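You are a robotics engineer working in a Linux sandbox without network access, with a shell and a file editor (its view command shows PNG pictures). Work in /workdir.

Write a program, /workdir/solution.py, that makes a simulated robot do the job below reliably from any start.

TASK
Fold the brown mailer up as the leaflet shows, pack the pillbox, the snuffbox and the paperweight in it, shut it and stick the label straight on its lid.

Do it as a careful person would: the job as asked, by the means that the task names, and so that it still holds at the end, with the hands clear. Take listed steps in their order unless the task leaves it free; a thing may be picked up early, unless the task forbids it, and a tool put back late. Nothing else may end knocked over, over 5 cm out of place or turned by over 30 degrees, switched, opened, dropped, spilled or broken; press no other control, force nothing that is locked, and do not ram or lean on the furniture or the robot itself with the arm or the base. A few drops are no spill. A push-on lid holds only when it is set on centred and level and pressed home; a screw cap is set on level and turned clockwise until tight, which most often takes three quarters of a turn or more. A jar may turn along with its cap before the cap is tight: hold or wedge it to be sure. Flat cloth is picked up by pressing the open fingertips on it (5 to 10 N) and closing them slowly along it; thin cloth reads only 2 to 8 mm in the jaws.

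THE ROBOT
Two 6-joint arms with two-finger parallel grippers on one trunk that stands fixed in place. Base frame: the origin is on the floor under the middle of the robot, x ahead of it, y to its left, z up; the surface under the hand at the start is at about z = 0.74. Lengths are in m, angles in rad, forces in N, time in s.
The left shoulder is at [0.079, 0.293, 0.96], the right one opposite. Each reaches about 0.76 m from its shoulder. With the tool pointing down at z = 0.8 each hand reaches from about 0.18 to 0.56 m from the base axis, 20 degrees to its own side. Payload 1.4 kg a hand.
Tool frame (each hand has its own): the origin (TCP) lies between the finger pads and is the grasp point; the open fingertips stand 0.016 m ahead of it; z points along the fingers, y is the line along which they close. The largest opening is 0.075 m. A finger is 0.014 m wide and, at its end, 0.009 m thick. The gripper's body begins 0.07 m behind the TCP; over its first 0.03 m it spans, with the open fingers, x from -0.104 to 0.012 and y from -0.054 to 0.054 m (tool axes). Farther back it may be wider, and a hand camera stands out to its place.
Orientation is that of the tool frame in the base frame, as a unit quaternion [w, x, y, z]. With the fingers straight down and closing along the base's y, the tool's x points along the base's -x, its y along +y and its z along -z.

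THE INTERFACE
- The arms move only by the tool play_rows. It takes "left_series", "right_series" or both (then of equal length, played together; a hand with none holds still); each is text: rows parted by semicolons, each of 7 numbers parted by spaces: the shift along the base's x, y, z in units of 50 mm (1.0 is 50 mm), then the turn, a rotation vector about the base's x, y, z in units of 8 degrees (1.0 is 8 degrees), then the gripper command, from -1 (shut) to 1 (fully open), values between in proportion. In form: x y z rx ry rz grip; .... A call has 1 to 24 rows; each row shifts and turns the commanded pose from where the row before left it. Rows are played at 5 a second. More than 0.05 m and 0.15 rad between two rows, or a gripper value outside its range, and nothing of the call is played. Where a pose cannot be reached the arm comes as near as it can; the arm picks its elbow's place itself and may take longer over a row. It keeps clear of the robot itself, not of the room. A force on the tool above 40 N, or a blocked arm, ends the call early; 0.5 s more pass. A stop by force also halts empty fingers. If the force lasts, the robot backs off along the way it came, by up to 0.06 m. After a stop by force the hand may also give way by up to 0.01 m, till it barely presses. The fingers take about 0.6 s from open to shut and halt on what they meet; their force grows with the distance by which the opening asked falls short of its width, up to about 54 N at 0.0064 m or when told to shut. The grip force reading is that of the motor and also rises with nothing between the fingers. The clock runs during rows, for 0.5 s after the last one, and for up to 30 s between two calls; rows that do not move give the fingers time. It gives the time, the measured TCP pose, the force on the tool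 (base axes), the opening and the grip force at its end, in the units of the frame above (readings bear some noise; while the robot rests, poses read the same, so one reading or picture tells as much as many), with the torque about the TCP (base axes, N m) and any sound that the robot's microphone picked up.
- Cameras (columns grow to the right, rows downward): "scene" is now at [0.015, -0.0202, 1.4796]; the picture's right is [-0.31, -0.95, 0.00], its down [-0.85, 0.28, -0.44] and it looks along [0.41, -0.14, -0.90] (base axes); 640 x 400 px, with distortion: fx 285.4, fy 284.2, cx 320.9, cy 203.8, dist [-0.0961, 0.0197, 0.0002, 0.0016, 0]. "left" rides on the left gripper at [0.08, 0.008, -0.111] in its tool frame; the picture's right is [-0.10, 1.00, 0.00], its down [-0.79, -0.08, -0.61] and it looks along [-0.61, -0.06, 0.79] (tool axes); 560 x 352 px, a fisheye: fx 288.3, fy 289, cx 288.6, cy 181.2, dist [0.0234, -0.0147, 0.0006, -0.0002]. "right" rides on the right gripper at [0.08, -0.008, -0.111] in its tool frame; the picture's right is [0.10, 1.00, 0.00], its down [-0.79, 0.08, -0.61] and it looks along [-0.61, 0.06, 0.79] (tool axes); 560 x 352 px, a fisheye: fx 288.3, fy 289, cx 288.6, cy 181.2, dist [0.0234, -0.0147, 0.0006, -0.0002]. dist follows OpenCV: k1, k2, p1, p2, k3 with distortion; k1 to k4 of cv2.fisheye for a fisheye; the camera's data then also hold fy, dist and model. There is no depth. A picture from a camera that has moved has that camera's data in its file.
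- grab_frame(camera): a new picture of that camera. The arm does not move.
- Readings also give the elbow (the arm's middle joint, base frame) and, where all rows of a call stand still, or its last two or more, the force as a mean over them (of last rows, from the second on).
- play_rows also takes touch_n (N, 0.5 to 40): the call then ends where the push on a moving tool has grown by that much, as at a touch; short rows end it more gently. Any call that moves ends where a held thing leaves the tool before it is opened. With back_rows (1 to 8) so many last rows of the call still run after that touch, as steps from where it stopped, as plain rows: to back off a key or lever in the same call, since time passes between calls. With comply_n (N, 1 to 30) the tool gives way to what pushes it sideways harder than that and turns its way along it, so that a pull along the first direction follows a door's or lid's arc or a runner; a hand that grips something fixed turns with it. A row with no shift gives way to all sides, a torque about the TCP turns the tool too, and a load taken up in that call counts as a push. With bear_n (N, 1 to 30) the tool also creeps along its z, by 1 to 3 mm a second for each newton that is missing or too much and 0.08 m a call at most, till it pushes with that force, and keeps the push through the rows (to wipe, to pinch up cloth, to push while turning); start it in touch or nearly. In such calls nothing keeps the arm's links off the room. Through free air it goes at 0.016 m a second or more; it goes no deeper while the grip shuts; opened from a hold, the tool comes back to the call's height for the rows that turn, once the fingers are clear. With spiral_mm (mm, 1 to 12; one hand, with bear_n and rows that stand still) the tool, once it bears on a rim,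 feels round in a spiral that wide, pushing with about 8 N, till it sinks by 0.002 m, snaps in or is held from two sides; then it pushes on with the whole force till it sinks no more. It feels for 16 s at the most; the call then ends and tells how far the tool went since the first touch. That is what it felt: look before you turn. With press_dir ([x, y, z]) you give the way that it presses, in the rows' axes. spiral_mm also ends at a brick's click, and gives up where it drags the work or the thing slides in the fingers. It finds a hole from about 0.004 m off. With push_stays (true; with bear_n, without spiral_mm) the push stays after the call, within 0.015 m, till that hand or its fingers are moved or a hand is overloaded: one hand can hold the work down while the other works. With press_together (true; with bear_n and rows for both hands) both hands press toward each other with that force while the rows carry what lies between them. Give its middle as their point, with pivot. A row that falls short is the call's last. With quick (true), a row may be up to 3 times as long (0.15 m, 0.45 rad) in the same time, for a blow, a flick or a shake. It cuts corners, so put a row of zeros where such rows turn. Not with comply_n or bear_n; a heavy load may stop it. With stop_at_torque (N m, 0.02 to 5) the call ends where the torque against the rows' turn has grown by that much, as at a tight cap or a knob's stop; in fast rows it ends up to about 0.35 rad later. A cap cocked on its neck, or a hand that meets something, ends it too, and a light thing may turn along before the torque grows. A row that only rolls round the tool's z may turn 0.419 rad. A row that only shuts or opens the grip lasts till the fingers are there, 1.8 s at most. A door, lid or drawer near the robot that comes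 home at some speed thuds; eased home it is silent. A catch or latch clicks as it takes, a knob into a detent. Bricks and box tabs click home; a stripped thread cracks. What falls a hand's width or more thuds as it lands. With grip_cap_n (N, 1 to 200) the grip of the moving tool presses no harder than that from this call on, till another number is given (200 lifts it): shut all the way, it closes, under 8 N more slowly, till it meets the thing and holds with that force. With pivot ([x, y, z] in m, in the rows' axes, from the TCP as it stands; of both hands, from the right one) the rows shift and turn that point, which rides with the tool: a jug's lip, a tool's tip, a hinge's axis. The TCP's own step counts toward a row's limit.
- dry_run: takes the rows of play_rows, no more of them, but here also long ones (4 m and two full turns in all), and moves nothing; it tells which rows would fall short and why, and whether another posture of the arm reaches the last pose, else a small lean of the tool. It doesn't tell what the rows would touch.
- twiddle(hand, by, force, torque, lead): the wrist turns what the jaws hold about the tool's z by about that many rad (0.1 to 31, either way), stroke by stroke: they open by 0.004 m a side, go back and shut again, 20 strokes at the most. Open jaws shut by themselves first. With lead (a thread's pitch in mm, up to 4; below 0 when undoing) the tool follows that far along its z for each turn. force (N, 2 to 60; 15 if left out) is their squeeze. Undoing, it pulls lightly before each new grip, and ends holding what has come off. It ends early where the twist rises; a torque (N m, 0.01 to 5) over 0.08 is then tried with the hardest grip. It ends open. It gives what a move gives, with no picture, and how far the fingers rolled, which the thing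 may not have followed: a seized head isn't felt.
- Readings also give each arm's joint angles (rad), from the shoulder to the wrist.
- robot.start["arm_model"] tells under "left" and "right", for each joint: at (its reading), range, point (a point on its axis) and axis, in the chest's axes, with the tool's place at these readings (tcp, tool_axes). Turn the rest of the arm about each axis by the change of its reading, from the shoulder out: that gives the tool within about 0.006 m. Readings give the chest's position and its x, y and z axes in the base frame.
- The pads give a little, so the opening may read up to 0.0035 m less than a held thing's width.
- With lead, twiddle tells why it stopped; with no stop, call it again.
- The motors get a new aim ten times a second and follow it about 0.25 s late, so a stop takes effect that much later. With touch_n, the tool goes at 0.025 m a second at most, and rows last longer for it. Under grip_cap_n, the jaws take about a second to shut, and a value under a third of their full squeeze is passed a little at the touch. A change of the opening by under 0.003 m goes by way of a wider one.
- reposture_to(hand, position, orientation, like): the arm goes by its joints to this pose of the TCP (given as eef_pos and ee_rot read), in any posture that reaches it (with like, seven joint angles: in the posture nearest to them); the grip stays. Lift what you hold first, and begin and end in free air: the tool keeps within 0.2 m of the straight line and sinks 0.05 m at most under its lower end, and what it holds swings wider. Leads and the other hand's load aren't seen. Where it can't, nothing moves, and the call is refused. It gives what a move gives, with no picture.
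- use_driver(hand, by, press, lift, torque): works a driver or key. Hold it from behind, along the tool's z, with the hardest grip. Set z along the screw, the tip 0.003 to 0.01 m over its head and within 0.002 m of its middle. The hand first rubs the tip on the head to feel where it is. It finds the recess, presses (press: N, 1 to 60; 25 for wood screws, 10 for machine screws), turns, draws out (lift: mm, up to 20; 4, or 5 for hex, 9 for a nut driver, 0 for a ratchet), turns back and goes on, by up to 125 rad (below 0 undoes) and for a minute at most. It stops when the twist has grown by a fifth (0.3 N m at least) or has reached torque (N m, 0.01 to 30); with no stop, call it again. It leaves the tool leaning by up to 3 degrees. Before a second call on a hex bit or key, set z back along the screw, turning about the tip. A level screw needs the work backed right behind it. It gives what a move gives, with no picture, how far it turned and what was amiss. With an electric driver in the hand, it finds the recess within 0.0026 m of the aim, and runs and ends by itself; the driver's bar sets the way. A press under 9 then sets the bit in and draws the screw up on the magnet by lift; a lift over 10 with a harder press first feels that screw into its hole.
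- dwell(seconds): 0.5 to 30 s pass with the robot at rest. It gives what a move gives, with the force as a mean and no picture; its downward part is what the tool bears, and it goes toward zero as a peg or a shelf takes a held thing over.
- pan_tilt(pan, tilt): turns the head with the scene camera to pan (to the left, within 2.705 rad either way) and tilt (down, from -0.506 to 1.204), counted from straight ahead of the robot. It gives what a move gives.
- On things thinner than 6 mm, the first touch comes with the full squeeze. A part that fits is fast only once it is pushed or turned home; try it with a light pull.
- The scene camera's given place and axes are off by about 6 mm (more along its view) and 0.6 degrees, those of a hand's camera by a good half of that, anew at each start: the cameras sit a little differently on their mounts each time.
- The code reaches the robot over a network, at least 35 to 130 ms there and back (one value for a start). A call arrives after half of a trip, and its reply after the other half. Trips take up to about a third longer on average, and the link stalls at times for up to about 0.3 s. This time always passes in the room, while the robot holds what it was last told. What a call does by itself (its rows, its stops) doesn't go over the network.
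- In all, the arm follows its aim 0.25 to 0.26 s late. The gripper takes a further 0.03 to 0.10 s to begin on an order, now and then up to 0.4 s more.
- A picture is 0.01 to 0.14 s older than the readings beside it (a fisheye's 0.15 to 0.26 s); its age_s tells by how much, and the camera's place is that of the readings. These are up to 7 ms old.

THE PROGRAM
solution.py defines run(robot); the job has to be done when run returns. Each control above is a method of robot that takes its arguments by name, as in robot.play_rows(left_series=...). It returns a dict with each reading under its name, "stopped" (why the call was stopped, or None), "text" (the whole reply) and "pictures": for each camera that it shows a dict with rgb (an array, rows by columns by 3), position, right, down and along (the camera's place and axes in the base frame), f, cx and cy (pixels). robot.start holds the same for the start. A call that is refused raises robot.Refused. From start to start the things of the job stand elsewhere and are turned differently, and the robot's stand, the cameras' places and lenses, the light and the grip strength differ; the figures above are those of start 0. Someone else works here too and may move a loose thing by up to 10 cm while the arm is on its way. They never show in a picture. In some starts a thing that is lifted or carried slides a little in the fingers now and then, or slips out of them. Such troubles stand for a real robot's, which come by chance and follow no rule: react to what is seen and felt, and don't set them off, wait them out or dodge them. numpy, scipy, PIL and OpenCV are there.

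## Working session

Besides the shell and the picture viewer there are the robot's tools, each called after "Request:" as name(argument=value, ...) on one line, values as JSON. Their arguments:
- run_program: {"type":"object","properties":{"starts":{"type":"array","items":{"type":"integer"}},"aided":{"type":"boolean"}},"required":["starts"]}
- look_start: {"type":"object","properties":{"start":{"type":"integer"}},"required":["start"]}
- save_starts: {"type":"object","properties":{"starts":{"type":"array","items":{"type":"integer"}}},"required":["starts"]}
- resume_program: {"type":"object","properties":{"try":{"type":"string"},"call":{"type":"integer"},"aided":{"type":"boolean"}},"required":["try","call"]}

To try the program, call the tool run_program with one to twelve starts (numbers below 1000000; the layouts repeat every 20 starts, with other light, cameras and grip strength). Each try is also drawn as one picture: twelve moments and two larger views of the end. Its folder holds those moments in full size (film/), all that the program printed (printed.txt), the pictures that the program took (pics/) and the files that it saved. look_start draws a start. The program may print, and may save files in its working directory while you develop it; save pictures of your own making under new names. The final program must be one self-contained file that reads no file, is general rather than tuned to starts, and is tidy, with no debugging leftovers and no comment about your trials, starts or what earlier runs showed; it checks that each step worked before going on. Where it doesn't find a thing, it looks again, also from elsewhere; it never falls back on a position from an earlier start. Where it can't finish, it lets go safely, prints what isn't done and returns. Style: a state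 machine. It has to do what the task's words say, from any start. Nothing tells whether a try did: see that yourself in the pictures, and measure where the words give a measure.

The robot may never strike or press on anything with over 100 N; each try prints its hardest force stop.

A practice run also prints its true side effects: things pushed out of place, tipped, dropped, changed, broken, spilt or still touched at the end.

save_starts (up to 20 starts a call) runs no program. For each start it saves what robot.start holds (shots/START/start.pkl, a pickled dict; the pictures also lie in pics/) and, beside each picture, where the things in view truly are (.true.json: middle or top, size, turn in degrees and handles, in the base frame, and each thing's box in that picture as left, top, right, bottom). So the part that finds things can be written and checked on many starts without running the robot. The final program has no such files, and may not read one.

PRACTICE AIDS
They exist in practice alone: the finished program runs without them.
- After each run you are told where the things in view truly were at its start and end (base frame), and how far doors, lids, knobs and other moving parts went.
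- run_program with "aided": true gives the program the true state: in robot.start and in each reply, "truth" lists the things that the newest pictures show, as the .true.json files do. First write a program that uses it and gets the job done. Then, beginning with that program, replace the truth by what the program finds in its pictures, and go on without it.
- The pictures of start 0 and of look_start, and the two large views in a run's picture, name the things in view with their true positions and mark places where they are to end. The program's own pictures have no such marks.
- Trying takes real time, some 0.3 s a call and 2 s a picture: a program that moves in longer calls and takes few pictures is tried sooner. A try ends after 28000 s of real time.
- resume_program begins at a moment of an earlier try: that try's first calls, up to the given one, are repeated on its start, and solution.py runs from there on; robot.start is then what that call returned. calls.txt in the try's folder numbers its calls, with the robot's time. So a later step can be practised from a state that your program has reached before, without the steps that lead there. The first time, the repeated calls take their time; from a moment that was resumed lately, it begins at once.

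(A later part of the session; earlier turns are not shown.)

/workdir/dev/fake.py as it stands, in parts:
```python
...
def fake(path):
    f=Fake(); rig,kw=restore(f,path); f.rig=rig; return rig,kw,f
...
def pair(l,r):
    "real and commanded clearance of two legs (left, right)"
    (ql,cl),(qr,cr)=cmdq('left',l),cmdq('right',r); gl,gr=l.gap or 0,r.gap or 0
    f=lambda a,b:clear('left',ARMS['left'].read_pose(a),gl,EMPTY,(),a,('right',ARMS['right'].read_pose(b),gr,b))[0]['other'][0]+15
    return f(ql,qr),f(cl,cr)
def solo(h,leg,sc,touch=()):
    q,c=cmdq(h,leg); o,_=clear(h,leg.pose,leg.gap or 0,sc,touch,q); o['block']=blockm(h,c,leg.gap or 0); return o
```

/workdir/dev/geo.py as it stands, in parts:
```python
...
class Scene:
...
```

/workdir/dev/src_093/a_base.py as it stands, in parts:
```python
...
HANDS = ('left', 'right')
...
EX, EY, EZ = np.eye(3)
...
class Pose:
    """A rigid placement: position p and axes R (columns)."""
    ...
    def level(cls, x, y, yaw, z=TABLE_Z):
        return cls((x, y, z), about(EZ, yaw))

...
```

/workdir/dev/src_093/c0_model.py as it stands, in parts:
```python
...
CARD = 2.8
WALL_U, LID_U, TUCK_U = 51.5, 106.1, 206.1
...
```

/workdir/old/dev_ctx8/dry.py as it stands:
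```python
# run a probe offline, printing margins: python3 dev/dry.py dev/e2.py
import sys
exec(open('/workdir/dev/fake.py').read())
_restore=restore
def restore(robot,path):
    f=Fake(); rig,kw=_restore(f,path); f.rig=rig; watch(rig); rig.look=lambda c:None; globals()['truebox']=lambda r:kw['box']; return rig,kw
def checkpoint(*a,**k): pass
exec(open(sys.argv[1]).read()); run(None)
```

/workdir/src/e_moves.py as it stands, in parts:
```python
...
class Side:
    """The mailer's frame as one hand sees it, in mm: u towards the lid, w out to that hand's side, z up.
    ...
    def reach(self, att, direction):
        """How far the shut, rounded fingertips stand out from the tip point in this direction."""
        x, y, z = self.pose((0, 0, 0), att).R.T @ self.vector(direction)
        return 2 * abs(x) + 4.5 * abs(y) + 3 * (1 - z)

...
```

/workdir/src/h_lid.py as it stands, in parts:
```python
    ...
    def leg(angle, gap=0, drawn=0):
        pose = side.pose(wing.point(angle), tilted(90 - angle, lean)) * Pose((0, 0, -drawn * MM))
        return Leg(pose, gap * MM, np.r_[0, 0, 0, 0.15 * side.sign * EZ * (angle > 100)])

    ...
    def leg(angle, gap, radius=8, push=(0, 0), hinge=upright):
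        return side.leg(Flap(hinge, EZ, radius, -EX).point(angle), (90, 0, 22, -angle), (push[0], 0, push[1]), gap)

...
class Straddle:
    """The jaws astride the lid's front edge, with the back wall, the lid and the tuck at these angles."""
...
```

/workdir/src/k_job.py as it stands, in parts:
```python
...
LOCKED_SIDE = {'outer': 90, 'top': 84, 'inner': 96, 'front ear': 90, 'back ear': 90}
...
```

```bash
cd /workdir; cat dev/geo.py; cat dev/fake.py; cat dev/dry.py
```

```text
# offline geometry: hands, arms, box, clearances, drawing
exec(open('/workdir/dev/off.py').read())
from scipy.spatial import ConvexHull
S0=start(16); ARMS={h:Arm(h,S0) for h in HANDS}
def boxpts(x,y,z): return np.array([(a,b,c) for a in x for b in y for c in z],float)
def cyl(cx,r,z0,z1): return np.array([(cx+r*np.cos(a),r*np.sin(a),z) for a in np.arange(8)*np.pi/4 for z in (z0,z1)])
class Piece:
    def __init__(s,pts,step=9):
        s.v=np.array(pts)*MM; h=ConvexHull(s.v); s.eq=np.unique(h.equations.round(6),axis=0); s.tri=h.simplices; s.n=h.equations[:,:3]
        P=[]
        for t in s.tri:
            for a,b in ((0,1),(1,2),(2,0)):
                A,B=s.v[t[a]],s.v[t[b]]; k=int(np.linalg.norm(B-A)/(step*MM))+1
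                P+=list(A+(B-A)*np.linspace(0,1,k+1)[:,None])
        P=np.array(P); _,i=np.unique((P/(step*MM*0.8)).round(),axis=0,return_index=True); s.pts=np.vstack([P[i],s.v])
    def sdf(s,P): return (P@s.eq[:,:3].T+s.eq[:,3]).max(axis=1)
_f1=np.vstack([boxpts((-6,6),(0,7),(0,)),boxpts((-22,7),(0,8),(-21,))]); _f2=np.vstack([boxpts((-22,7),(0,8),(-21,)),boxpts((-72,11),(0,28),(-80,-86))])
FING={s:[Piece(f*(1,s,1),6 if f is _f1 else 9) for f in (_f1,_f2)] for s in (1,-1)}
BODY={'body':Piece(boxpts((-104,12),(-54,54),(-86,-116)),12),'motor':Piece(cyl(-44,33,-116,-170),14),'cam':Piece(boxpts((62,98),(-22,22),(-108,-146)),12),'stalk':Piece(boxpts((-15,65),(-8,8),(-130,-146)),14)}
def hand_pieces(pose,gap):
    out=[(n,pose,p) for n,p in BODY.items()]
    for s in (1,-1):
        for k,p in enumerate(FING[s]): out.append((('tip','finger')[k],pose*Pose((0,s*gap/2,0)),p))
    return out
def links(hand,q):
    _,P,A=ARMS[hand].chain(q); out=[]
    for a,b,r in ((1,2,.042),(2,3,.038),(3,4,.038),(4,5,.035)):
        for t in np.linspace(0,1,7 if a<3 else 3): out.append(np.r_[P[a]+(P[b]-P[a])*t,r])
    d=A[4]*np.sign(A[4]@(P[4]-P[5]))
    out+=[np.r_[P[4]+d*t,0.036] for t in (0.025,0.05)]
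    return np.array(out)
def _grid(o):
    c=(o[:,:2]*1000).astype(np.float32); lo,hi=c.min(0),c.max(0)
    G=[(u,v) for u in np.arange(lo[0]+3,hi[0],7) for v in np.arange(lo[1]+3,hi[1],7) if cv2.pointPolygonTest(c,(float(u),float(v)),False)>0]
    for a,b in zip(c,np.roll(c,1,0)): G+=list(a+(b-a)*np.linspace(0,1,int(np.linalg.norm(b-a)/4)+1,endpoint=False)[:,None])
    return np.c_[G,[1.4]*len(G)]*MM
GRID={n:_grid(p.outline) for n,p in PANELS.items()}
class Scene:
    def __init__(s,box,angles):
        s.box,s.angles=box,angles; s.poses=panel_poses(box,angles)
        s.pts=np.vstack([s.poses[n].apply(g) for n,g in GRID.items()]); s.own=np.concatenate([[n]*len(g) for n,g in GRID.items()])
        s.up=s.pts[:,2]>TABLE_Z+0.004
def block_d(P): return np.maximum(P[:,0]-0.15,P[:,2]-0.84)
def clear(hand,pose,gap,scene,touch=(),q=None,other=None):
    "dict of clearances in mm; touch = panels the tips may touch"
    out={}
    q,miss=ARMS[hand].solve(pose,ARMS[hand].home if q is None else q,true=False)
    lim=ARMS[hand].limits; out['reach']=(-miss*1000-5 if miss>1e-3 else np.degrees(np.minimum(q-lim[:,0],lim[:,1]-q).min()),'j%d'%(np.minimum(q-lim[:,0],lim[:,1]-q).argmin()+1))
    pcs=hand_pieces(pose,gap); L=links(hand,q)
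    P,own=scene.pts[scene.up],scene.own[scene.up]; free=~np.isin(own,list(touch)); best=(99,'')
    for n,T,p in pcs:
        sel=free if n=='tip' else slice(None)
        if len(P[sel]):
            d=p.sdf(T.local(P[sel]))*1000-1.4
            if n=='finger': d=d+np.where(free,0,4)
            i=d.argmin(); best=min(best,(d[i],n+'/'+own[sel][i]))
    if len(P):
        d=(np.linalg.norm(P[::3,None]-L[:,:3],axis=2)-L[:,3]).min()*1000; best=min(best,(d,'link'))
    out['card']=best
    out['table']=min(((T.apply(p.v)[:,2].min()-TABLE_Z)*1000,n) for n,T,p in pcs if n not in('tip','finger'))
    out['block']=min(min((block_d(T.apply(p.pts)).min()*1000-12,n) for n,T,p in pcs),((block_d(L[7:,:3])-L[7:,3]).min()*1000-12,'link'))
    if other is not None:
        oh,opose,ogap,oq=other; opcs=hand_pieces(opose,ogap); OL=links(oh,oq); OP=np.vstack([T.apply(p.pts) for n,T,p in opcs]); MP=np.vstack([T.apply(p.pts) for n,T,p in pcs])
        b=min((p.sdf(T.local(OP)).min()*1000,n) for n,T,p in pcs)
        b=min(b,((np.linalg.norm(L[:,None,:3]-OL[:,:3],axis=2)-L[:,None,3]-OL[:,3]).min()*1000,'links'))
        b=min(b,((np.linalg.norm(OP[::2,None]-L[:,:3],axis=2)-L[:,3]).min()*1000,'link'),((np.linalg.norm(MP[::2,None]-OL[:,:3],axis=2)-OL[:,3]).min()*1000,'olink'))
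        out['other']=(b[0]-15,b[1])
    return out,q
def fmt(c): return ' '.join('%s %d(%s)'%(k,v[0],v[1]) for k,v in c.items())
def draw(scene,hands,az,el,size=420,scale=850,centre=None):
    d=np.array([cosd(el)*cosd(az),cosd(el)*sind(az),-sind(el)]); r=np.array([sind(az),-cosd(az),0]); dn=np.cross(d,r)
    c=scene.box.apply((0.02,0,0.08)) if centre is None else centre
    im=np.full((size,size,3),235,np.uint8); zb=np.full((size,size),1e9)
    def tri(V,col):
        X=np.c_[(V-c)@r*scale+size/2,(V-c)@dn*scale+size/2]; Z=(V-c)@d
        m=np.zeros((size,size),np.uint8); cv2.fillPoly(m,[np.round(X).astype(np.int32)],1); yy,xx=np.nonzero(m)
        if not len(xx): return
        k=np.linalg.lstsq(np.c_[X,np.ones(len(X))],Z,rcond=None)[0]; z=np.clip(k[0]*xx+k[1]*yy+k[2],Z.min(),Z.max()); ok=z<zb[yy,xx]
        zb[yy[ok],xx[ok]]=z[ok]; im[yy[ok],xx[ok]]=col
    tri(np.array([(0.17,-.5,.739),(0.7,-.5,.739),(0.7,.5,.739),(0.17,.5,.739)]),(150,190,180))
    for i,(n,p) in enumerate(PANELS.items()):
        T=scene.poses[n]; tri(T.apply(p.outline),np.array([225,180,110])*(0.6+0.3*abs(T.R[:,2]@unit((0.3,0.5,0.8)))+0.04*(i%3)))
    for h,pose,gap,q in hands:
        col=np.array((90,90,220) if h=='left' else (220,80,80))
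        for n,T,p in hand_pieces(pose,gap):
            for t,nn in zip(p.tri,p.n):
                if (T.R@nn)@d<0: tri(T.apply(p.v[t]),col*(0.45+0.55*abs((T.R@nn)@unit((0.3,0.5,0.8)))))
        P=ARMS[h].chain(q)[1]; X=np.c_[(P-c)@r*scale+size/2,(P-c)@dn*scale+size/2]; cv2.polylines(im,[X.astype(np.int32)],False,col.tolist(),2)
    return im
def sheet(frames,name='/workdir/v/geo.png',views=((0,30),(90,3),(0,89))):
    cv2.imwrite(name,np.vstack([np.hstack([draw(s,h,*v,size=330,scale=680) for s,h in frames]) for v in views])[...,::-1])
exec(open('/workdir/dev/geo.py').read())
class Fake:
    "offline robot: follows commands exactly"
    Refused=KeyboardInterrupt
    def dry_run(s,**k): return {'text':'every row is in reach'}
    def __init__(s): s.start=S0; s.rig=None; s.verbose=False
    def play_rows(s,**k):
        if s.verbose:
            for a,b in k.items(): print(a); print(np.array([[float(x) for x in r.split()] for r in b.split(';')])*[50,50,50,8,8,8,1])
        r=dict(s.rig.reply); r['stopped']=None; r['text']='click'
        for h in HANDS:
            q=s.rig.row[h].joints; T=s.rig.arms[h].read_pose(q)*TIP.inverse(); x,y,z,w=Rotation.from_matrix(T.R).as_quat()
            r[h+'_eef_pos']=T.p; r[h+'_ee_rot']=[w,x,y,z]; r[h+'_joint angles']=np.insert(q,2,0); r[h+'_finger_gap']=s.rig.row[h].gap
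        return r
    def dwell(s,**k): return s.rig.reply
    def pan_tilt(s,**k): return s.rig.reply
def fake(path):
    f=Fake(); rig,kw=restore(f,path); f.rig=rig; return rig,kw,f
def blockm(hand,q,gap):
    pose=ARMS[hand].read_pose(q); L=links(hand,q)
    return min(min((block_d(T.apply(p.pts)).min()*1000-20,n) for n,T,p in hand_pieces(pose,gap)),((block_d(L[7:,:3])-L[7:,3]).min()*1000-20,'link'))
SCENE=[None]; TOUCH=[()]
def watch(rig,every=2):
    "print worst margins of each play"
    orig=rig.play
    def play(rows,**k):
        n=max(len(r) for r in rows.values()); R={h:(rows[h]+[rows[h][-1]]*n)[:n] if h in rows else [rig.row[h]]*n for h in HANDS}
        W={}
        def note(k,v,i):
            if k not in W or v[0]<W[k][0]: W[k]=(v[0],'%s@%d/%d'%(v[1],i,n))
        for i in sorted(set(list(range(0,n,every))+[n-1])):
            C={}
            for h in HANDS:
                r=R[h][i]; tip,P,A=rig.arms[h].chain(r.joints); d=np.c_[np.cross(A,tip.p-P),A]@r.push/JOINT_STIFFNESS; C[h]=r.joints+d/max(1,np.abs(d).max()/MOST_LEAD)
            for h in rows:
                r=R[h][i]; lim=rig.arms[h].limits; m=np.minimum(C[h]-lim[:,0],lim[:,1]-C[h])
                note(h[0]+'.lim',(np.degrees(m.min()),'j%d'%(m.argmin()+1)),i); note(h[0]+'.block',blockm(h,C[h],r.gap),i)
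                o=OTHER[h]; sc=SCENE[0](i/max(n-1,1)) if callable(SCENE[0]) else SCENE[0] or Scene(Pose.level(2,0,0),{})
                c,_=clear(h,rig.arms[h].true_pose(r.joints),r.gap,sc,TOUCH[0],r.joints)
                note(h[0]+'.table',c['table'],i)
                if SCENE[0]: note(h[0]+'.card',c['card'],i)
            c,_=clear('left',ARMS['left'].read_pose(C['left']),R['left'][i].gap,Scene(Pose.level(2,0,0),{}),(),C['left'],('right',ARMS['right'].read_pose(C['right']),R['right'][i].gap,C['right']))
            note('other',c['other'],i)
            l,r=R['left'][i],R['right'][i]; c,_=clear('left',rig.arms['left'].true_pose(l.joints),l.gap,Scene(Pose.level(2,0,0),{}),(),l.joints,('right',rig.arms['right'].true_pose(r.joints),r.gap,r.joints)); note('real',(c['other'][0]+15,c['other'][1]),i)
        import inspect; print('%-16s'%'<'.join(f.function[:9] for f in inspect.stack()[1:3]),fmt({k:v for k,v in W.items() if v[0]<(12 if 'lim' in k or 'card' in k else 25)}))
        return orig(rows,**k)
    rig.play=play
Spy.__getattr__=lambda s,name:getattr(s.r,name)
EMPTY=Scene(Pose.level(2,0,0),{})
def cmdq(h,leg,q=None):
    q=ARMS[h].solve(leg.pose,ARMS[h].home if q is None else q,true=False)[0]; tip,P,A=ARMS[h].chain(q)
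    return q,q+np.c_[np.cross(A,tip.p-P),A]@(NO_PUSH if leg.push is None else leg.push)/JOINT_STIFFNESS
def pair(l,r):
    "real and commanded clearance of two legs (left, right)"
    (ql,cl),(qr,cr)=cmdq('left',l),cmdq('right',r); gl,gr=l.gap or 0,r.gap or 0
    f=lambda a,b:clear('left',ARMS['left'].read_pose(a),gl,EMPTY,(),a,('right',ARMS['right'].read_pose(b),gr,b))[0]['other'][0]+15
    return f(ql,qr),f(cl,cr)
def solo(h,leg,sc,touch=()):
    q,c=cmdq(h,leg); o,_=clear(h,leg.pose,leg.gap or 0,sc,touch,q); o['block']=blockm(h,c,leg.gap or 0); return o
# whole job offline on a layout: python3 dev/dry.py N [middle] ; prints tight margins
import sys
exec(open('/workdir/dev/fake.py').read())
CFG['snap']=False
def dry(n,middle=None,verbose=True,state='find_label',stop=None,every=3,prep=None):
    T=things(n); f=Fake(); f.start=start(n); job=Job(f); rig=f.rig=job.rig; JOB[0]=job; rig.look=lambda *a,**k:None
    m=T['brown mailer']; W=dict(m=Mailer(Pose.level(*m['centre'][:2],m['yaw']+90)),spots={k:Pose.level(*T[k]['centre'][:2],T[k]['yaw']) for k in THINGS},
        label=Pose.level(*T['label']['centre'][:2],T['label']['yaw']+90,LABEL_Z),held=None)
    job.mailer=W['m']; job.label=W['label']; G=globals(); saved={k:G[k] for k in('slide_box','drag_blank','drag_box','carry','pick')}
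    for k in('slide_box','drag_blank','drag_box'):
        def w(rig,box,goal,*a,k=k): saved[k](rig,box,goal,*a); W['m']=Mailer(goal,W['m'].angles)
        G[k]=w
    def pick_(rig,spot,grasp):
        W['held']=min(W['spots'],key=lambda k:np.linalg.norm(W['spots'][k].p-spot)); W['g']=grasp; G['holds']=lambda *a:True
        if verbose: print('  pick',W['held'],spot*1000,grasp)
        return saved['pick'](rig,spot,grasp)
    def carry_(rig,grasp,way):
        r=saved['carry'](rig,grasp,way); p=(way[-1]*Pose((0,0,-0.006))).p; s=W['spots'][W['held']]
        W['spots'][W['held']]=Pose.level(*p[:2],s.yaw+np.degrees(np.arctan2(-way[-1].R[0,1],way[-1].R[1,1]))-W['g'].yaw); return r
    G['pick'],G['carry']=pick_,carry_
    class E(Eyes):
        def survey(s,mailer,expected,fixed): W['m']=W['m'].folded(expected); s.watch(mailer.pose); return W['m']
        def label_on_lid(s,box): return Pose()
        def glance(s,m,*a): return m.pose
    class V: pass
    G['find_thing']=lambda v,n,*a:(W['spots'][n],1); G['find_label']=lambda *a:(W['label'],1); G['fit_label']=lambda v,l:(l,1)
    sw=rig.swing
    def swing(h,goal,gap=None,after=None):
        r=sw(h,goal,gap,after); d=rig.turn_joints(h,goal,0,after or rig.row[h])
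        if len(r)!=len(d) and verbose: print('    detour',W['state'],sys._getframe(1).f_code.co_name,h,len(d),len(r))
        return r
    rig.swing=swing
    job.eyes=E(rig); orig=rig.play; out=[]; seen=set(); low={h:[] for h in HANDS}; feeder=W['label']*Pose((0.0453,0,-0.0375))
    def play(rows,*a,**k):
        N=max(len(r) for r in rows.values()); R={h:(rows[h]+[rows[h][-1]]*N)[:N] if h in rows else [rig.row[h]]*N for h in HANDS}; M={}
        fr=sys._getframe(1)
        while fr.f_code.co_name in('move','grip','stroke','play'): fr=fr.f_back
        name=fr.f_code.co_name; tag='%s/%s:%d'%(W['state'],name,fr.f_lineno-fr.f_code.co_firstlineno)
        def note(k,v,w=''):
            if k not in M or v<M[k][0]: M[k]=(v,w)
        sc=Scene(W['m'].pose,W['m'].angles)
        for i in sorted(set(list(range(0,N,every))+[N-1])):
            C={}
            for h in HANDS:
                r=R[h][i]; tip,P,A=rig.arms[h].chain(r.joints); d=np.c_[np.cross(A,tip.p-P),A]@r.push/JOINT_STIFFNESS; C[h]=r.joints+d/max(1,np.abs(d).max()/MOST_LEAD)
            for h in rows:
                r=R[h][i]; lim=rig.arms[h].limits; mm=np.minimum(C[h]-lim[:,0],lim[:,1]-C[h]); note(h[0]+'.lim',np.degrees(mm.min())*2+12*(mm.argmin()==5),'j%d'%(mm.argmin()+1)); note(h[0]+'.block',*blockm(h,C[h],r.gap))
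                pose=rig.arms[h].true_pose(r.joints); pcs=hand_pieces(pose,r.gap); P=np.vstack([T_.apply(p.pts) for _,T_,p in pcs]); L=links(h,r.joints)
                low[h].append((tag,P[P[:,2]<0.83],W['m'].pose))
                note(h[0]+'.table',min(T_.apply(p.v)[:,2].min() for n_,T_,p in pcs if n_ not in('tip','finger'))*1000-740)
                if name!='take_label': note(h[0]+'.feeder',min((np.abs(feeder.local(P))-(.06,.059,.0375)).max(axis=1).min(),((np.abs(feeder.local(L[:,:3]))-(.06,.059,.0375)).max(axis=1)-L[:,3]).min())*1000)
                for k_,s in W['spots'].items():
                    if name not in('pick','carry') or k_!=W['held']:
                        if W['state'] not in('turn_box','place_box') and not inside(s.p,W['m'].pose): note(h[0]+'.'+k_,np.maximum(np.linalg.norm((P-s.p)[:,:2],axis=1)-.022,P[:,2]-.763).min()*1000)
                if name in SWINGS or (name,fr.f_lineno-fr.f_code.co_firstlineno) in SWINGS: note(h[0]+'.card',*clear(h,pose,r.gap,sc,(),r.joints)[0]['card'])
            l,r=R['left'][i],R['right'][i]
            if np.linalg.norm(rig.arms['left'].read_pose(l.joints).p-rig.arms['right'].read_pose(r.joints).p)<0.33:
                for nm,a_,b_ in (('cmd',C['left'],C['right']),('real',l.joints,r.joints)):
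                    c=clear('left',ARMS['left'].read_pose(a_),l.gap,EMPTY,(),a_,('right',ARMS['right'].read_pose(b_),r.gap,b_))[0]['other']; note(nm,c[0]+15,c[1])
        t={k:v for k,v in M.items() if v[0]<(7 if 'card' in k else 12) and not (k[1:]=='.card' and (name in('block_box','unblock_box') or v[0]>=0 and (W['state']=='fold_sides' or name=='carry')))}
        if tag in seen: t={}
        seen.add(tag) if t and name not in('pick','carry','look_closely') else 0
        if t: out.append((tag,t)); verbose and print('%-38s'%tag,fmt(t))
        return orig(rows,*a,**k)
    rig.play=play; W['state']='park'; park(rig)
    if prep: prep(job,W)
    try:
        while state and state!=stop:
            W['state']=state; nxt=getattr(job,state)(); state=nxt and nxt.__name__
            if middle is not None: job.middle=middle
    except Failure as e: print('FAILURE',state,e)
    G.update(saved); print('layout',n,'middle %.3f'%job.middle,job.hold,job.to_do)
    return out,low,job
SWINGS={'watch','widen_slot','park','hold_down','find_things','look_closely','look_at_label','find_label','leave_floor','block_box','unblock_box','carry','pack','stick_label'}
if __name__=='__main__' and len(sys.argv)>1 and sys.argv[0].endswith('dry.py'):
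    out,low,job=dry(int(sys.argv[1]),float(sys.argv[2]) if len(sys.argv)>2 else None)
    pickle.dump(low,open('/tmp/low%s.pkl'%sys.argv[1],'wb'))
```

```bash
cd /workdir; cat src/b_rig.py; sed -n 1,200p src/a_base.py | grep -n "def attitude" -A 12; grep -n "HULL\|def hull\|def hand_points" -A 3 src/a_base.py | head -80
```

```text
# ------------------------------------------------------------------ motion

ROW_TIME = 0.2
ROWS_PER_CALL = 24
JOINT_STIFFNESS = np.array([80, 80, 80, 10, 14, 10.0])
JOINT_DRAG = np.array([0.004, 0.005, 0.004, 0.005, 0.005, 0.004])
MOST_LEAD = 0.22
NO_PUSH = np.zeros(6)
FEEDER_SIZE = np.array([120, 118, 75]) * MM

Leg = namedtuple('Leg', 'pose gap push', defaults=(None, None))
Row = namedtuple('Row', 'joints gap push')

OUT, UP, AWAY = (0, 60, 15), (0, 10, 70), (0, 90, 90)
DETOURS = [(None, None), (OUT, None), (None, OUT), (UP, None), (None, UP), (OUT, OUT), (UP, UP), (OUT, UP), (UP, OUT), (AWAY, AWAY)]


def series(steps):
    """Steps of the tool pose with gripper commands, in the form and units of the robot's rows."""
    units = np.repeat([0.05, np.radians(8), 1], [3, 3, 1])
    return '; '.join(' '.join(f'{number:.5f}' for number in step / units) for step in steps)


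class Rig:
    """Moves the two hands through true poses and takes pictures with true camera poses.

    The joints are soft, so a wanted push is turned into a command that lies beyond the wanted place.
    """

    def __init__(self, robot):
        self.robot = robot
        self.reply = robot.start
        self.arms = {hand: Arm(hand, robot.start) for hand in HANDS}
        self.row = {hand: Row(self.arms[hand].home, OPENING, NO_PUSH) for hand in HANDS}
        self.command = {hand: self.arms[hand].home for hand in HANDS}
        self.heading = {hand: np.zeros(6) for hand in HANDS}
        self.scene_error = Pose()
        self.feeder = None
        self.card = np.zeros((1, 3))
        self.clicked = False

    def joints(self, hand):
        arm = self.arms[hand]
        w, x, y, z = self.reply[hand + '_ee_rot']
        tip = Pose(self.reply[hand + '_eef_pos'], Rotation.from_quat([x, y, z, w]).as_matrix()) * TIP
        return arm.solve(tip, np.array(self.reply[hand + '_joint angles'])[JOINTS], true=False, margin=-0.1)[0]

    def tip(self, hand):
        """Where the fingertips are."""
        return self.arms[hand].true_pose(self.joints(hand))

    def aimed(self, hand):
        """Where the fingertips are meant to be."""
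        return self.arms[hand].true_pose(self.row[hand].joints)

    def opening(self, hand):
        return self.reply[hand + '_finger_gap']

    def room(self, hand, poses):
        """The least room (m) that a hand has at these poses, the label feeder included."""
        hull = self.feeder.local(np.vstack([pose.apply(np.vstack([HAND_HULL, finger_hull(0)])) for pose in poses]))
        return min((np.abs(hull) - FEEDER_SIZE / 2).max(axis=1).min(), *(self.arms[hand].room(pose) for pose in poses))

    def line(self, hand, legs, speed=0.08, spin=35.0, after=None, least=1):
        """Rows along straight legs, each a Pose or a Leg."""
        arm, last, rows = self.arms[hand], after or self.row[hand], []
        here = arm.true_pose(last.joints)
        for leg in legs:
            goal, gap, push = leg if isinstance(leg, Leg) else Leg(leg)
            goal = goal or here
            gap = last.gap if gap is None else gap
            push = last.push if push is None else np.asarray(push, float)
            step, q = here.step_to(goal), last.joints
            seconds = max(np.linalg.norm(step[:3]) / speed, np.degrees(np.linalg.norm(step[3:])) / spin,
                          np.linalg.norm(push[:3] - last.push[:3]) / 20)
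            count = max(least, int(np.ceil(seconds / ROW_TIME - 1e-6)))
            for share in np.arange(1, count + 1) / count:
                q, miss = arm.solve(here.nudged(step * share), q)
                if miss > 0.002:
                    raise OutOfReach(f'the {hand} hand cannot reach {goal.p.round(3)}')
                rows.append(Row(q, last.gap + (gap - last.gap) * share, last.push + (push - last.push) * share))
            here, last = goal, rows[-1]
        return rows

    def together(self, legs, speed=0.08):
        """Rows for {hand: legs} in which the hands end each leg at the same time."""
        rows = {hand: [self.row[hand]] for hand in legs}
        for pair in zip(*legs.values()):
            count = max(len(self.line(hand, [leg], speed, after=rows[hand][-1])) for hand, leg in zip(legs, pair))
            for hand, leg in zip(legs, pair):
                rows[hand] += self.line(hand, [leg], speed, after=rows[hand][-1], least=count)
        return {hand: rows[hand][1:] for hand in legs}

    def turn_joints(self, hand, goal, gap, before):
        """Rows that take the hand to the goal by turning all joints evenly."""
        arm, first = self.arms[hand], before.joints
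        last, miss = arm.solve(goal, first)
        if miss > 0.0001:
            last, miss = min((last, miss), arm.solve(goal, arm.home), key=lambda found: found[1])
        if miss > 0.002:
            raise OutOfReach(f'the {hand} hand cannot reach {goal.p.round(3)}')
        poses = [arm.read_pose(first + (last - first) * t) for t in np.linspace(0, 1, 9)]
        steps = np.array([a.step_to(b) for a, b in zip(poses, poses[1:])]) * 8
        count = int(max(np.linalg.norm(steps[:, :3], axis=1).max() / 0.035,
                        np.linalg.norm(steps[:, 3:], axis=1).max() / 0.12)) + 1
        return [Row(first + (last - first) * k / count, gap, NO_PUSH) for k in range(1, count + 1)]

    def swing(self, hand, goal, gap=None, after=None):
        """Rows that take the hand to the goal through free air, by a detour if the mailer is in the way. The fingers open late."""
        arm, before, best = self.arms[hand], after or self.row[hand], (-np.inf, None)
        start, gap = arm.true_pose(before.joints), before.gap if gap is None else gap
        narrow = min(gap, before.gap)
        enough = min(0.02, *hand_distances([start], narrow, self.card), *hand_distances([goal], gap, self.card)) - 0.002
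        for detour in DETOURS:
            stops = [pose.shifted(np.multiply(shift, (MM, SIDE[hand] * MM, MM))) for pose, shift in zip((start, goal), detour) if shift]
            if any(arm.room(stop) < 0 for stop in stops):
                continue
            rows = [before]
            for stop in stops + [goal]:
                rows += self.turn_joints(hand, stop, gap, rows[-1])
            way = [arm.true_pose(q) for a, b in zip(rows, rows[1:]) for q in ((a.joints + b.joints) / 2, b.joints)]
            early = int(0.65 * (len(rows) - 1))
            room = min(hand_distances(way[:2 * early + 1], narrow, self.card).min(), hand_distances(way[2 * early:], gap, self.card).min())
            if room > best[0] + 0.002:
                best = room, [row._replace(gap=narrow) for row in rows[1:early + 1]] + rows[early + 1:]
            if room > enough:
                break
        return best[1]

    def steps(self, hand, rows):
        """The joint commands for the rows, and the steps of the tool pose and gripper commands that give them."""
        arm, commands, steps = self.arms[hand], [], []
        for row in rows:
            tip, points, axes = arm.chain(row.joints)
            self.heading[hand] = np.clip(self.heading[hand] + (row.joints - self.row[hand].joints) / 0.003, -1, 1)
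            lead = np.c_[np.cross(axes, tip.p - points), axes] @ row.push / JOINT_STIFFNESS
            command = row.joints + lead / max(1.0, np.abs(lead).max() / MOST_LEAD) + self.heading[hand] * JOINT_DRAG
            command = np.clip(command, arm.limits[:, 0] + 0.012, arm.limits[:, 1] - 0.012)
            here, there = (arm.read_pose(q) * TIP.inverse() for q in (self.command[hand], command))
            steps.append(np.r_[here.step_to(there), np.clip(2 * row.gap / OPENING - 1, -1, 1)])
            commands.append(command)
            self.row[hand], self.command[hand] = row, command
        return commands, steps

    def in_reach(self, hand, rows):
        """Whether the robot itself finds that it can play these rows."""
        kept = self.row[hand], self.command[hand], self.heading[hand]
        _, steps = self.steps(hand, rows[::-1 - len(rows) // ROWS_PER_CALL][::-1])
        self.row[hand], self.command[hand], self.heading[hand] = kept
        return 'short' not in self.robot.dry_run(**{hand + '_series': series(steps)})['text']

    def play(self, rows, carrying=False, resumes=3, **options):
        """Play {hand: rows} together. Tells whether all of them were played.

        The robot stops when something leaves a hand, and when the joints' friction adds too much to a push.
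        Unless the thing was being carried or a hand is off its course, the rows then go on, after a push more gently.
        """
        length = max(len(r) for r in rows.values())
        rows = {hand: r + [r[-1]] * (length - len(r)) for hand, r in rows.items()}
        commands, steps = zip(*(self.steps(hand, r) for hand, r in rows.items()))
        steps = np.array(steps)
        size = np.maximum(np.linalg.norm(steps[..., :3], axis=2) / 0.048, np.linalg.norm(steps[..., 3:6], axis=2) / 0.145)
        parts = size.max(axis=0).astype(int) + 1
        steps[..., :6] /= parts[:, None]
        steps, source = np.repeat(steps, parts, axis=1), np.repeat(np.arange(length), parts)
        for first in range(0, steps.shape[1], ROWS_PER_CALL):
            call = {hand + '_series': series(part[first:first + ROWS_PER_CALL]) for hand, part in zip(rows, steps)}
            self.reply = self.robot.play_rows(**call, **options)
            self.clicked |= 'click' in self.reply['text']
            stop = self.reply['stopped'] or ''
            row = re.search(r'row (\d+)', stop) or re.search(r'out of reach.*?row (\d+)', self.reply['text'])
            last = source[first + int(row.group(1)) - 1] if row else length - 1
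            if stop:
                rest = {hand: [self.row[hand]] for hand in HANDS if self.row[hand].push.any()}
                rest |= {hand: r[min(last + 1, length - 1):] for hand, r in rows.items()}
                rubbed = 'passed its limit' in stop and all(self.is_near(hand, r[max(last - 3, 0):last + 1]) for hand, r in rows.items())
                for hand in HANDS:
                    self.settle(hand)
                if rubbed:
                    rest = {hand: [row._replace(push=0.85 * row.push) for row in r] for hand, r in rest.items()}
                go_on = rubbed or 'left the tool' in stop and not carrying
                return bool(go_on and resumes) and self.play(rest, carrying, resumes - 1, **options)
            if row:
                short = re.findall(r'(\w+) hand out of reach', self.reply['text'])
                for hand, command in zip(rows, commands):
                    self.row[hand], self.command[hand] = rows[hand][last], command[last]
                    if hand in short:
                        self.settle(hand)
                return False
        return True

    def is_near(self, hand, rows, within=0.03):
        tip = self.tip(hand).p
        return min(np.linalg.norm(self.arms[hand].true_pose(row.joints).p - tip) for row in rows) < within

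    def settle(self, hand):
        """After a stop, command the pose that the hand has, so that the command is known again."""
        q = self.command[hand] = self.joints(hand)
        self.row[hand] = Row(q, self.row[hand].gap, NO_PUSH)
        try:
            self.reply = self.robot.reposture_to(hand=hand, position=self.reply[hand + '_eef_pos'], orientation=self.reply[hand + '_ee_rot'],
                                                 like=self.reply[hand + '_joint angles'])
        except self.robot.Refused:
            pass

    def fly(self, goals, gap=None):
        """Swing the hands to {hand: pose}. A hand that doesn't get there starts afresh from where it is."""
        for _ in range(3):
            self.play({hand: self.swing(hand, goal, gap) for hand, goal in goals.items()})
            goals = {hand: goal for hand, goal in goals.items() if np.linalg.norm(self.tip(hand).p - goal.p) > 0.012}
            if not goals:
                return
            for hand in goals:
                self.settle(hand)

    def move(self, hand, legs, speed=0.08, spin=35.0, **options):
        return self.play({hand: self.line(hand, legs, speed, spin)}, **options)

    def grip(self, hand, gap, **options):
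        return self.play({hand: [self.row[hand]._replace(gap=gap)]}, **options)

    def look(self, camera, steady=False):
        if steady:
            self.grip(camera, self.row[camera].gap)
        picture = self.robot.grab_frame(camera=camera)['pictures'][camera]
        given = picture_pose(picture)
        if camera == 'scene':
            return View(picture, given * self.scene_error, camera)
        arm = self.arms[camera]
        q = arm.solve(given * arm.given_mount.inverse(), self.joints(camera), true=False, margin=-0.1)[0]
        view = View(picture, arm.true_pose(q) * arm.mount, camera)
        view.joints = q
        return view
100:def attitude(yaw=0.0, lean=0.0, towards=0.0):
101-    """Tool axes: fingers down, turned by yaw, then the hand leaned over towards a bearing."""
102-    return about((-sind(towards), cosd(towards), 0), lean) @ about(EZ, yaw) @ DOWN
103-
104-
105-# -------------------------------------------------------------------- arms
106-
107-JOINTS = [0, 1, 3, 4, 5, 6]
108-TIP = Pose((0, 0, 0.016))
109-OPENING = 0.075
110-LEAST_ELBOW = 0.38
111-LINK_MASS = np.array([1.3, 1.0, 0.5, 0.4, 0.7])
112-JOINT_FLEX = np.array([0, 0.0005, 0, 0.009, 0.004, 0])
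121:HAND_HULL = np.vstack([lattice(np.linspace(-104, 12, 5), (-54, 0, 54), (-86, -116)), lattice((62, 98), (-22, 22), (-108, -146)),
122-                       lattice((-77, -44, -11), (-33, 0, 33), (-145, -170, -210))])
123:FINGER_HULL = np.vstack([lattice((-6, 6), (0, 7), 0), lattice((-22, -8, 7), (0, 8), -21), lattice((-42, -17, 9), (0, 16), -45),
124-                         lattice((-72, -30, 11), (0, 28), -80)])
125-HAND_BOXES = np.array([[(-104, 0, -145), (12, 54, -86)], [(12, 0, -146), (98, 22, -108)], [(-77, 0, -260), (-11, 33, -145)]]) * MM
126-FINGER_BOXES = np.array([[(-12, 0, -15), (7, 7, 0)], [(-30, 0, -35), (8, 12, -15)], [(-50, 0, -58), (9, 19, -35)], [(-74, 0, -86), (11, 28, -58)]]) * MM
--
131:    one = FINGER_HULL + gap / 2 * EY
132-    return np.vstack([one, one * (1, -1, 1)])
133-
134-
--
221:        hull = self.read_pose(q).apply(HAND_HULL)
222-        joints = min(np.min(q - self.limits[:, 0]), np.min(self.limits[:, 1] - q), q[2] - LEAST_ELBOW)
223-        return min(0.12 * joints - 10 * miss, np.maximum(hull[:, 0] - TRUNK_X, hull[:, 2] - TRUNK_Z).min(),
224:                   pose.apply(HAND_HULL)[:, 2].min() - TABLE_Z - 0.004)
225-
226-    def calibrate(self):
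227-        """Fit the arm's errors to all camera poses that were measured so far."""
```

```bash
cd /workdir; cat > /tmp/fs.py <<'EOF'
exec(open('/workdir/dev/fake.py').read())
BASE={'front':89,'back':91,'left wing':88,'right wing':88}
for h in HANDS: BASE.update({f'{h} {n}':a for n,a in LOCKED_SIDE.items()})
def stop_leg(box,att,w,push=(2,0,-14)):
    s=Side(box,'left'); p=np.array([-(WALL_U+CARD/2+s.reach(att,-EX)+1),w,s.reach(att,-EZ)]); return s.leg(p,att,push,0)
boxes=[Pose.level(0.392,0,0),Pose.level(0.375,0.05,4),Pose.level(0.405,-0.02,-4)]
res=[]
for yaw in (60,75,90,105):
  for ahead in (-10,-20,-30,-38):
    for out in (30,40,50):
        att=(yaw,ahead,out); W={}
        def note(k,v):
            if k not in W or v<W[k]: W[k]=v
        for box in boxes:
            l=stop_leg(box,att,25)
            for lid in (30,56,68):
                if box is not boxes[0] and lid!=56: continue
                sc=Scene(box,BASE|{'lid':lid,'tuck':130}); o=solo('left',l,sc,('front',))
                note('reach',o['reach'][0]); note('card%d'%lid,o['card'][0]); note('table',o['table'][0]); note('block',o['block'][0])
                r=Straddle(Side(box,'right'),91,lid,128).leg(24,33,0,(-1.2,-5)); a,b=pair(l,r); note('real',a); note('cmd',b)
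        print(att,' '.join('%s %d'%kv for kv in W.items()),o['card'][1],o['reach'][1],flush=True)
EOF
timeout 550 python3 /tmp/fs.py
```

```text
(60, -10, 30) reach 36 card30 -15 table 41 block 22 real -12 cmd 4 card56 -16 card68 -15 body/lid j3
(60, -10, 40) reach 30 card30 -15 table 17 block 17 real 1 cmd 18 card56 -16 card68 -16 body/tuck j3
(60, -10, 50) reach 25 card30 -15 table -5 block 15 real 16 cmd 29 card56 -16 card68 -15 body/lid j3
(60, -20, 30) reach 28 card30 0 table 30 block -2 real -14 cmd 8 card56 -8 card68 -7 body/tuck j3
(60, -20, 40) reach 21 card30 0 table 9 block -7 real -2 cmd 20 card56 -12 card68 -11 body/lid j3
(60, -20, 50) reach 17 card30 -9 table -13 block -8 real 13 cmd 32 card56 -14 card68 -8 body/lid j3
(60, -30, 30) reach 21 card30 7 table 14 block -22 real -18 cmd -2 card56 4 card68 4 body/lid j3
(60, -30, 40) reach 15 card30 7 table -4 block -25 real 0 cmd 23 card56 3 card68 1 body/lid j3
(60, -30, 50) reach 10 card30 6 table -23 block -25 real 11 cmd 34 card56 0 card68 1 body/tuck j4
(60, -38, 30) reach 17 card30 12 table 1 block -31 real -13 cmd 3 card56 12 card68 12 finger/front j3
(60, -38, 40) reach 12 card30 12 table -17 block -33 real -1 cmd 23 card56 12 card68 10 finger/front j3
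(60, -38, 50) reach 1 card30 12 table -35 block -31 real 8 cmd 36 card56 12 card68 11 body/tuck j4
(75, -10, 30) reach 34 card30 -4 table 41 block 40 real -13 cmd 7 card56 -16 card68 -15 body/lid j3
(75, -10, 40) reach 28 card30 -8 table 18 block 34 real 0 cmd 22 card56 -16 card68 -15 body/tuck j3
(75, -10, 50) reach 23 card30 -13 table -6 block 30 real 14 cmd 32 card56 -15 card68 -15 body/tuck j3
(75, -20, 30) reach 27 card30 6 table 31 block 16 real -19 cmd 0 card56 -2 card68 -4 body/lid j3
(75, -20, 40) reach 20 card30 3 table 8 block 10 real -2 cmd 22 card56 -2 card68 -6 body/tuck j3
(75, -20, 50) reach 16 card30 1 table -13 block 8 real 12 cmd 31 card56 -3 card68 -8 body/tuck j3
(75, -30, 30) reach 21 card30 13 table 18 block -1 real -24 cmd -5 card56 12 card68 7 body/lid j3
(75, -30, 40) reach 14 card30 10 table -2 block -5 real -3 cmd 24 card56 10 card68 6 body/left outer j3
(75, -30, 50) reach 7 card30 7 table -24 block -6 real 6 cmd 37 card56 7 card68 4 body/left outer j4
(75, -38, 30) reach 17 card30 16 table 7 block -10 real -14 cmd 0 card56 16 card68 16 finger/front j3
(75, -38, 40) reach 12 card30 16 table -13 block -12 real -8 cmd 30 card56 16 card68 15 finger/front j3
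(75, -38, 50) reach 1 card30 14 table -33 block -11 real 0 cmd 49 card56 14 card68 14 body/left outer j4
(90, -10, 30) reach 33 card30 -4 table 41 block 41 real -13 cmd 7 card56 -8 card68 -13 body/tuck j3
(90, -10, 40) reach 26 card30 -4 table 17 block 35 real 2 cmd 23 card56 -10 card68 -16 body/left wing j3
(90, -10, 50) reach 21 card30 -4 table -6 block 33 real 14 cmd 34 card56 -10 card68 -15 body/left wing j3
(90, -20, 30) reach 25 card30 10 table 35 block 19 real -26 cmd -9 card56 3 card68 -3 body/left wing j3
(90, -20, 40) reach 19 card30 8 table 11 block 14 real -1 cmd 25 card56 0 card68 -3 body/left wing j3
(90, -20, 50) reach 14 card30 1 table -12 block 12 real 7 cmd 43 card56 1 card68 -2 body/left outer j3
(90, -30, 30) reach 20 card30 14 table 26 block 4 real -19 cmd -7 card56 12 card68 9 body/left wing j3
(90, -30, 40) reach 14 card30 12 table 3 block 0 real -6 cmd 25 card56 12 card68 9 body/left wing j3
(90, -30, 50) reach 4 card30 8 table -19 block -6 real 6 cmd 51 card56 8 card68 8 body/left outer j4
(90, -38, 30) reach 17 card30 15 table 17 block -11 real -14 cmd 0 card56 15 card68 15 finger/front j3
(90, -38, 40) reach 11 card30 14 table -4 block -14 real -4 cmd 26 card56 14 card68 14 finger/front j4
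(90, -38, 50) reach 1 card30 14 table -26 block -13 real 9 cmd 46 card56 14 card68 14 body/left outer j4
(105, -10, 30) reach 30 card30 0 table 45 block 23 real -14 cmd 7 card56 -7 card68 -9 body/tuck j3
(105, -10, 40) reach 24 card30 -3 table 21 block 20 real 0 cmd 26 card56 -7 card68 -14 body/left wing j3
(105, -10, 50) reach 18 card30 -2 table -3 block 20 real 15 cmd 40 card56 -7 card68 -13 body/left wing j3
(105, -20, 30) reach 24 card30 8 table 42 block 0 real -27 cmd -11 card56 5 card68 -1 body/tuck j3
(105, -20, 40) reach 17 card30 8 table 18 block -3 real 0 cmd 24 card56 2 card68 -2 body/left wing j3
(105, -20, 50) reach 12 card30 4 table -5 block -2 real 15 cmd 42 card56 2 card68 0 body/left wing j3
(105, -30, 30) reach 19 card30 12 table 31 block -16 real -14 cmd -5 card56 12 card68 7 finger/front j3
(105, -30, 40) reach 12 card30 11 table 14 block -20 real -1 cmd 25 card56 10 card68 8 body/left wing j3
(105, -30, 50) reach 1 card30 10 table -9 block -20 real 13 cmd 44 card56 10 card68 10 body/left outer j4
(105, -38, 30) reach 16 card30 13 table 21 block -25 real -14 cmd -1 card56 13 card68 13 finger/front j3
(105, -38, 40) reach 8 card30 13 table 9 block -29 real -2 cmd 26 card56 13 card68 13 finger/front j4
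(105, -38, 50) reach -6 card30 14 table -13 block -26 real 9 cmd 37 card56 14 card68 14 finger/front j4
```

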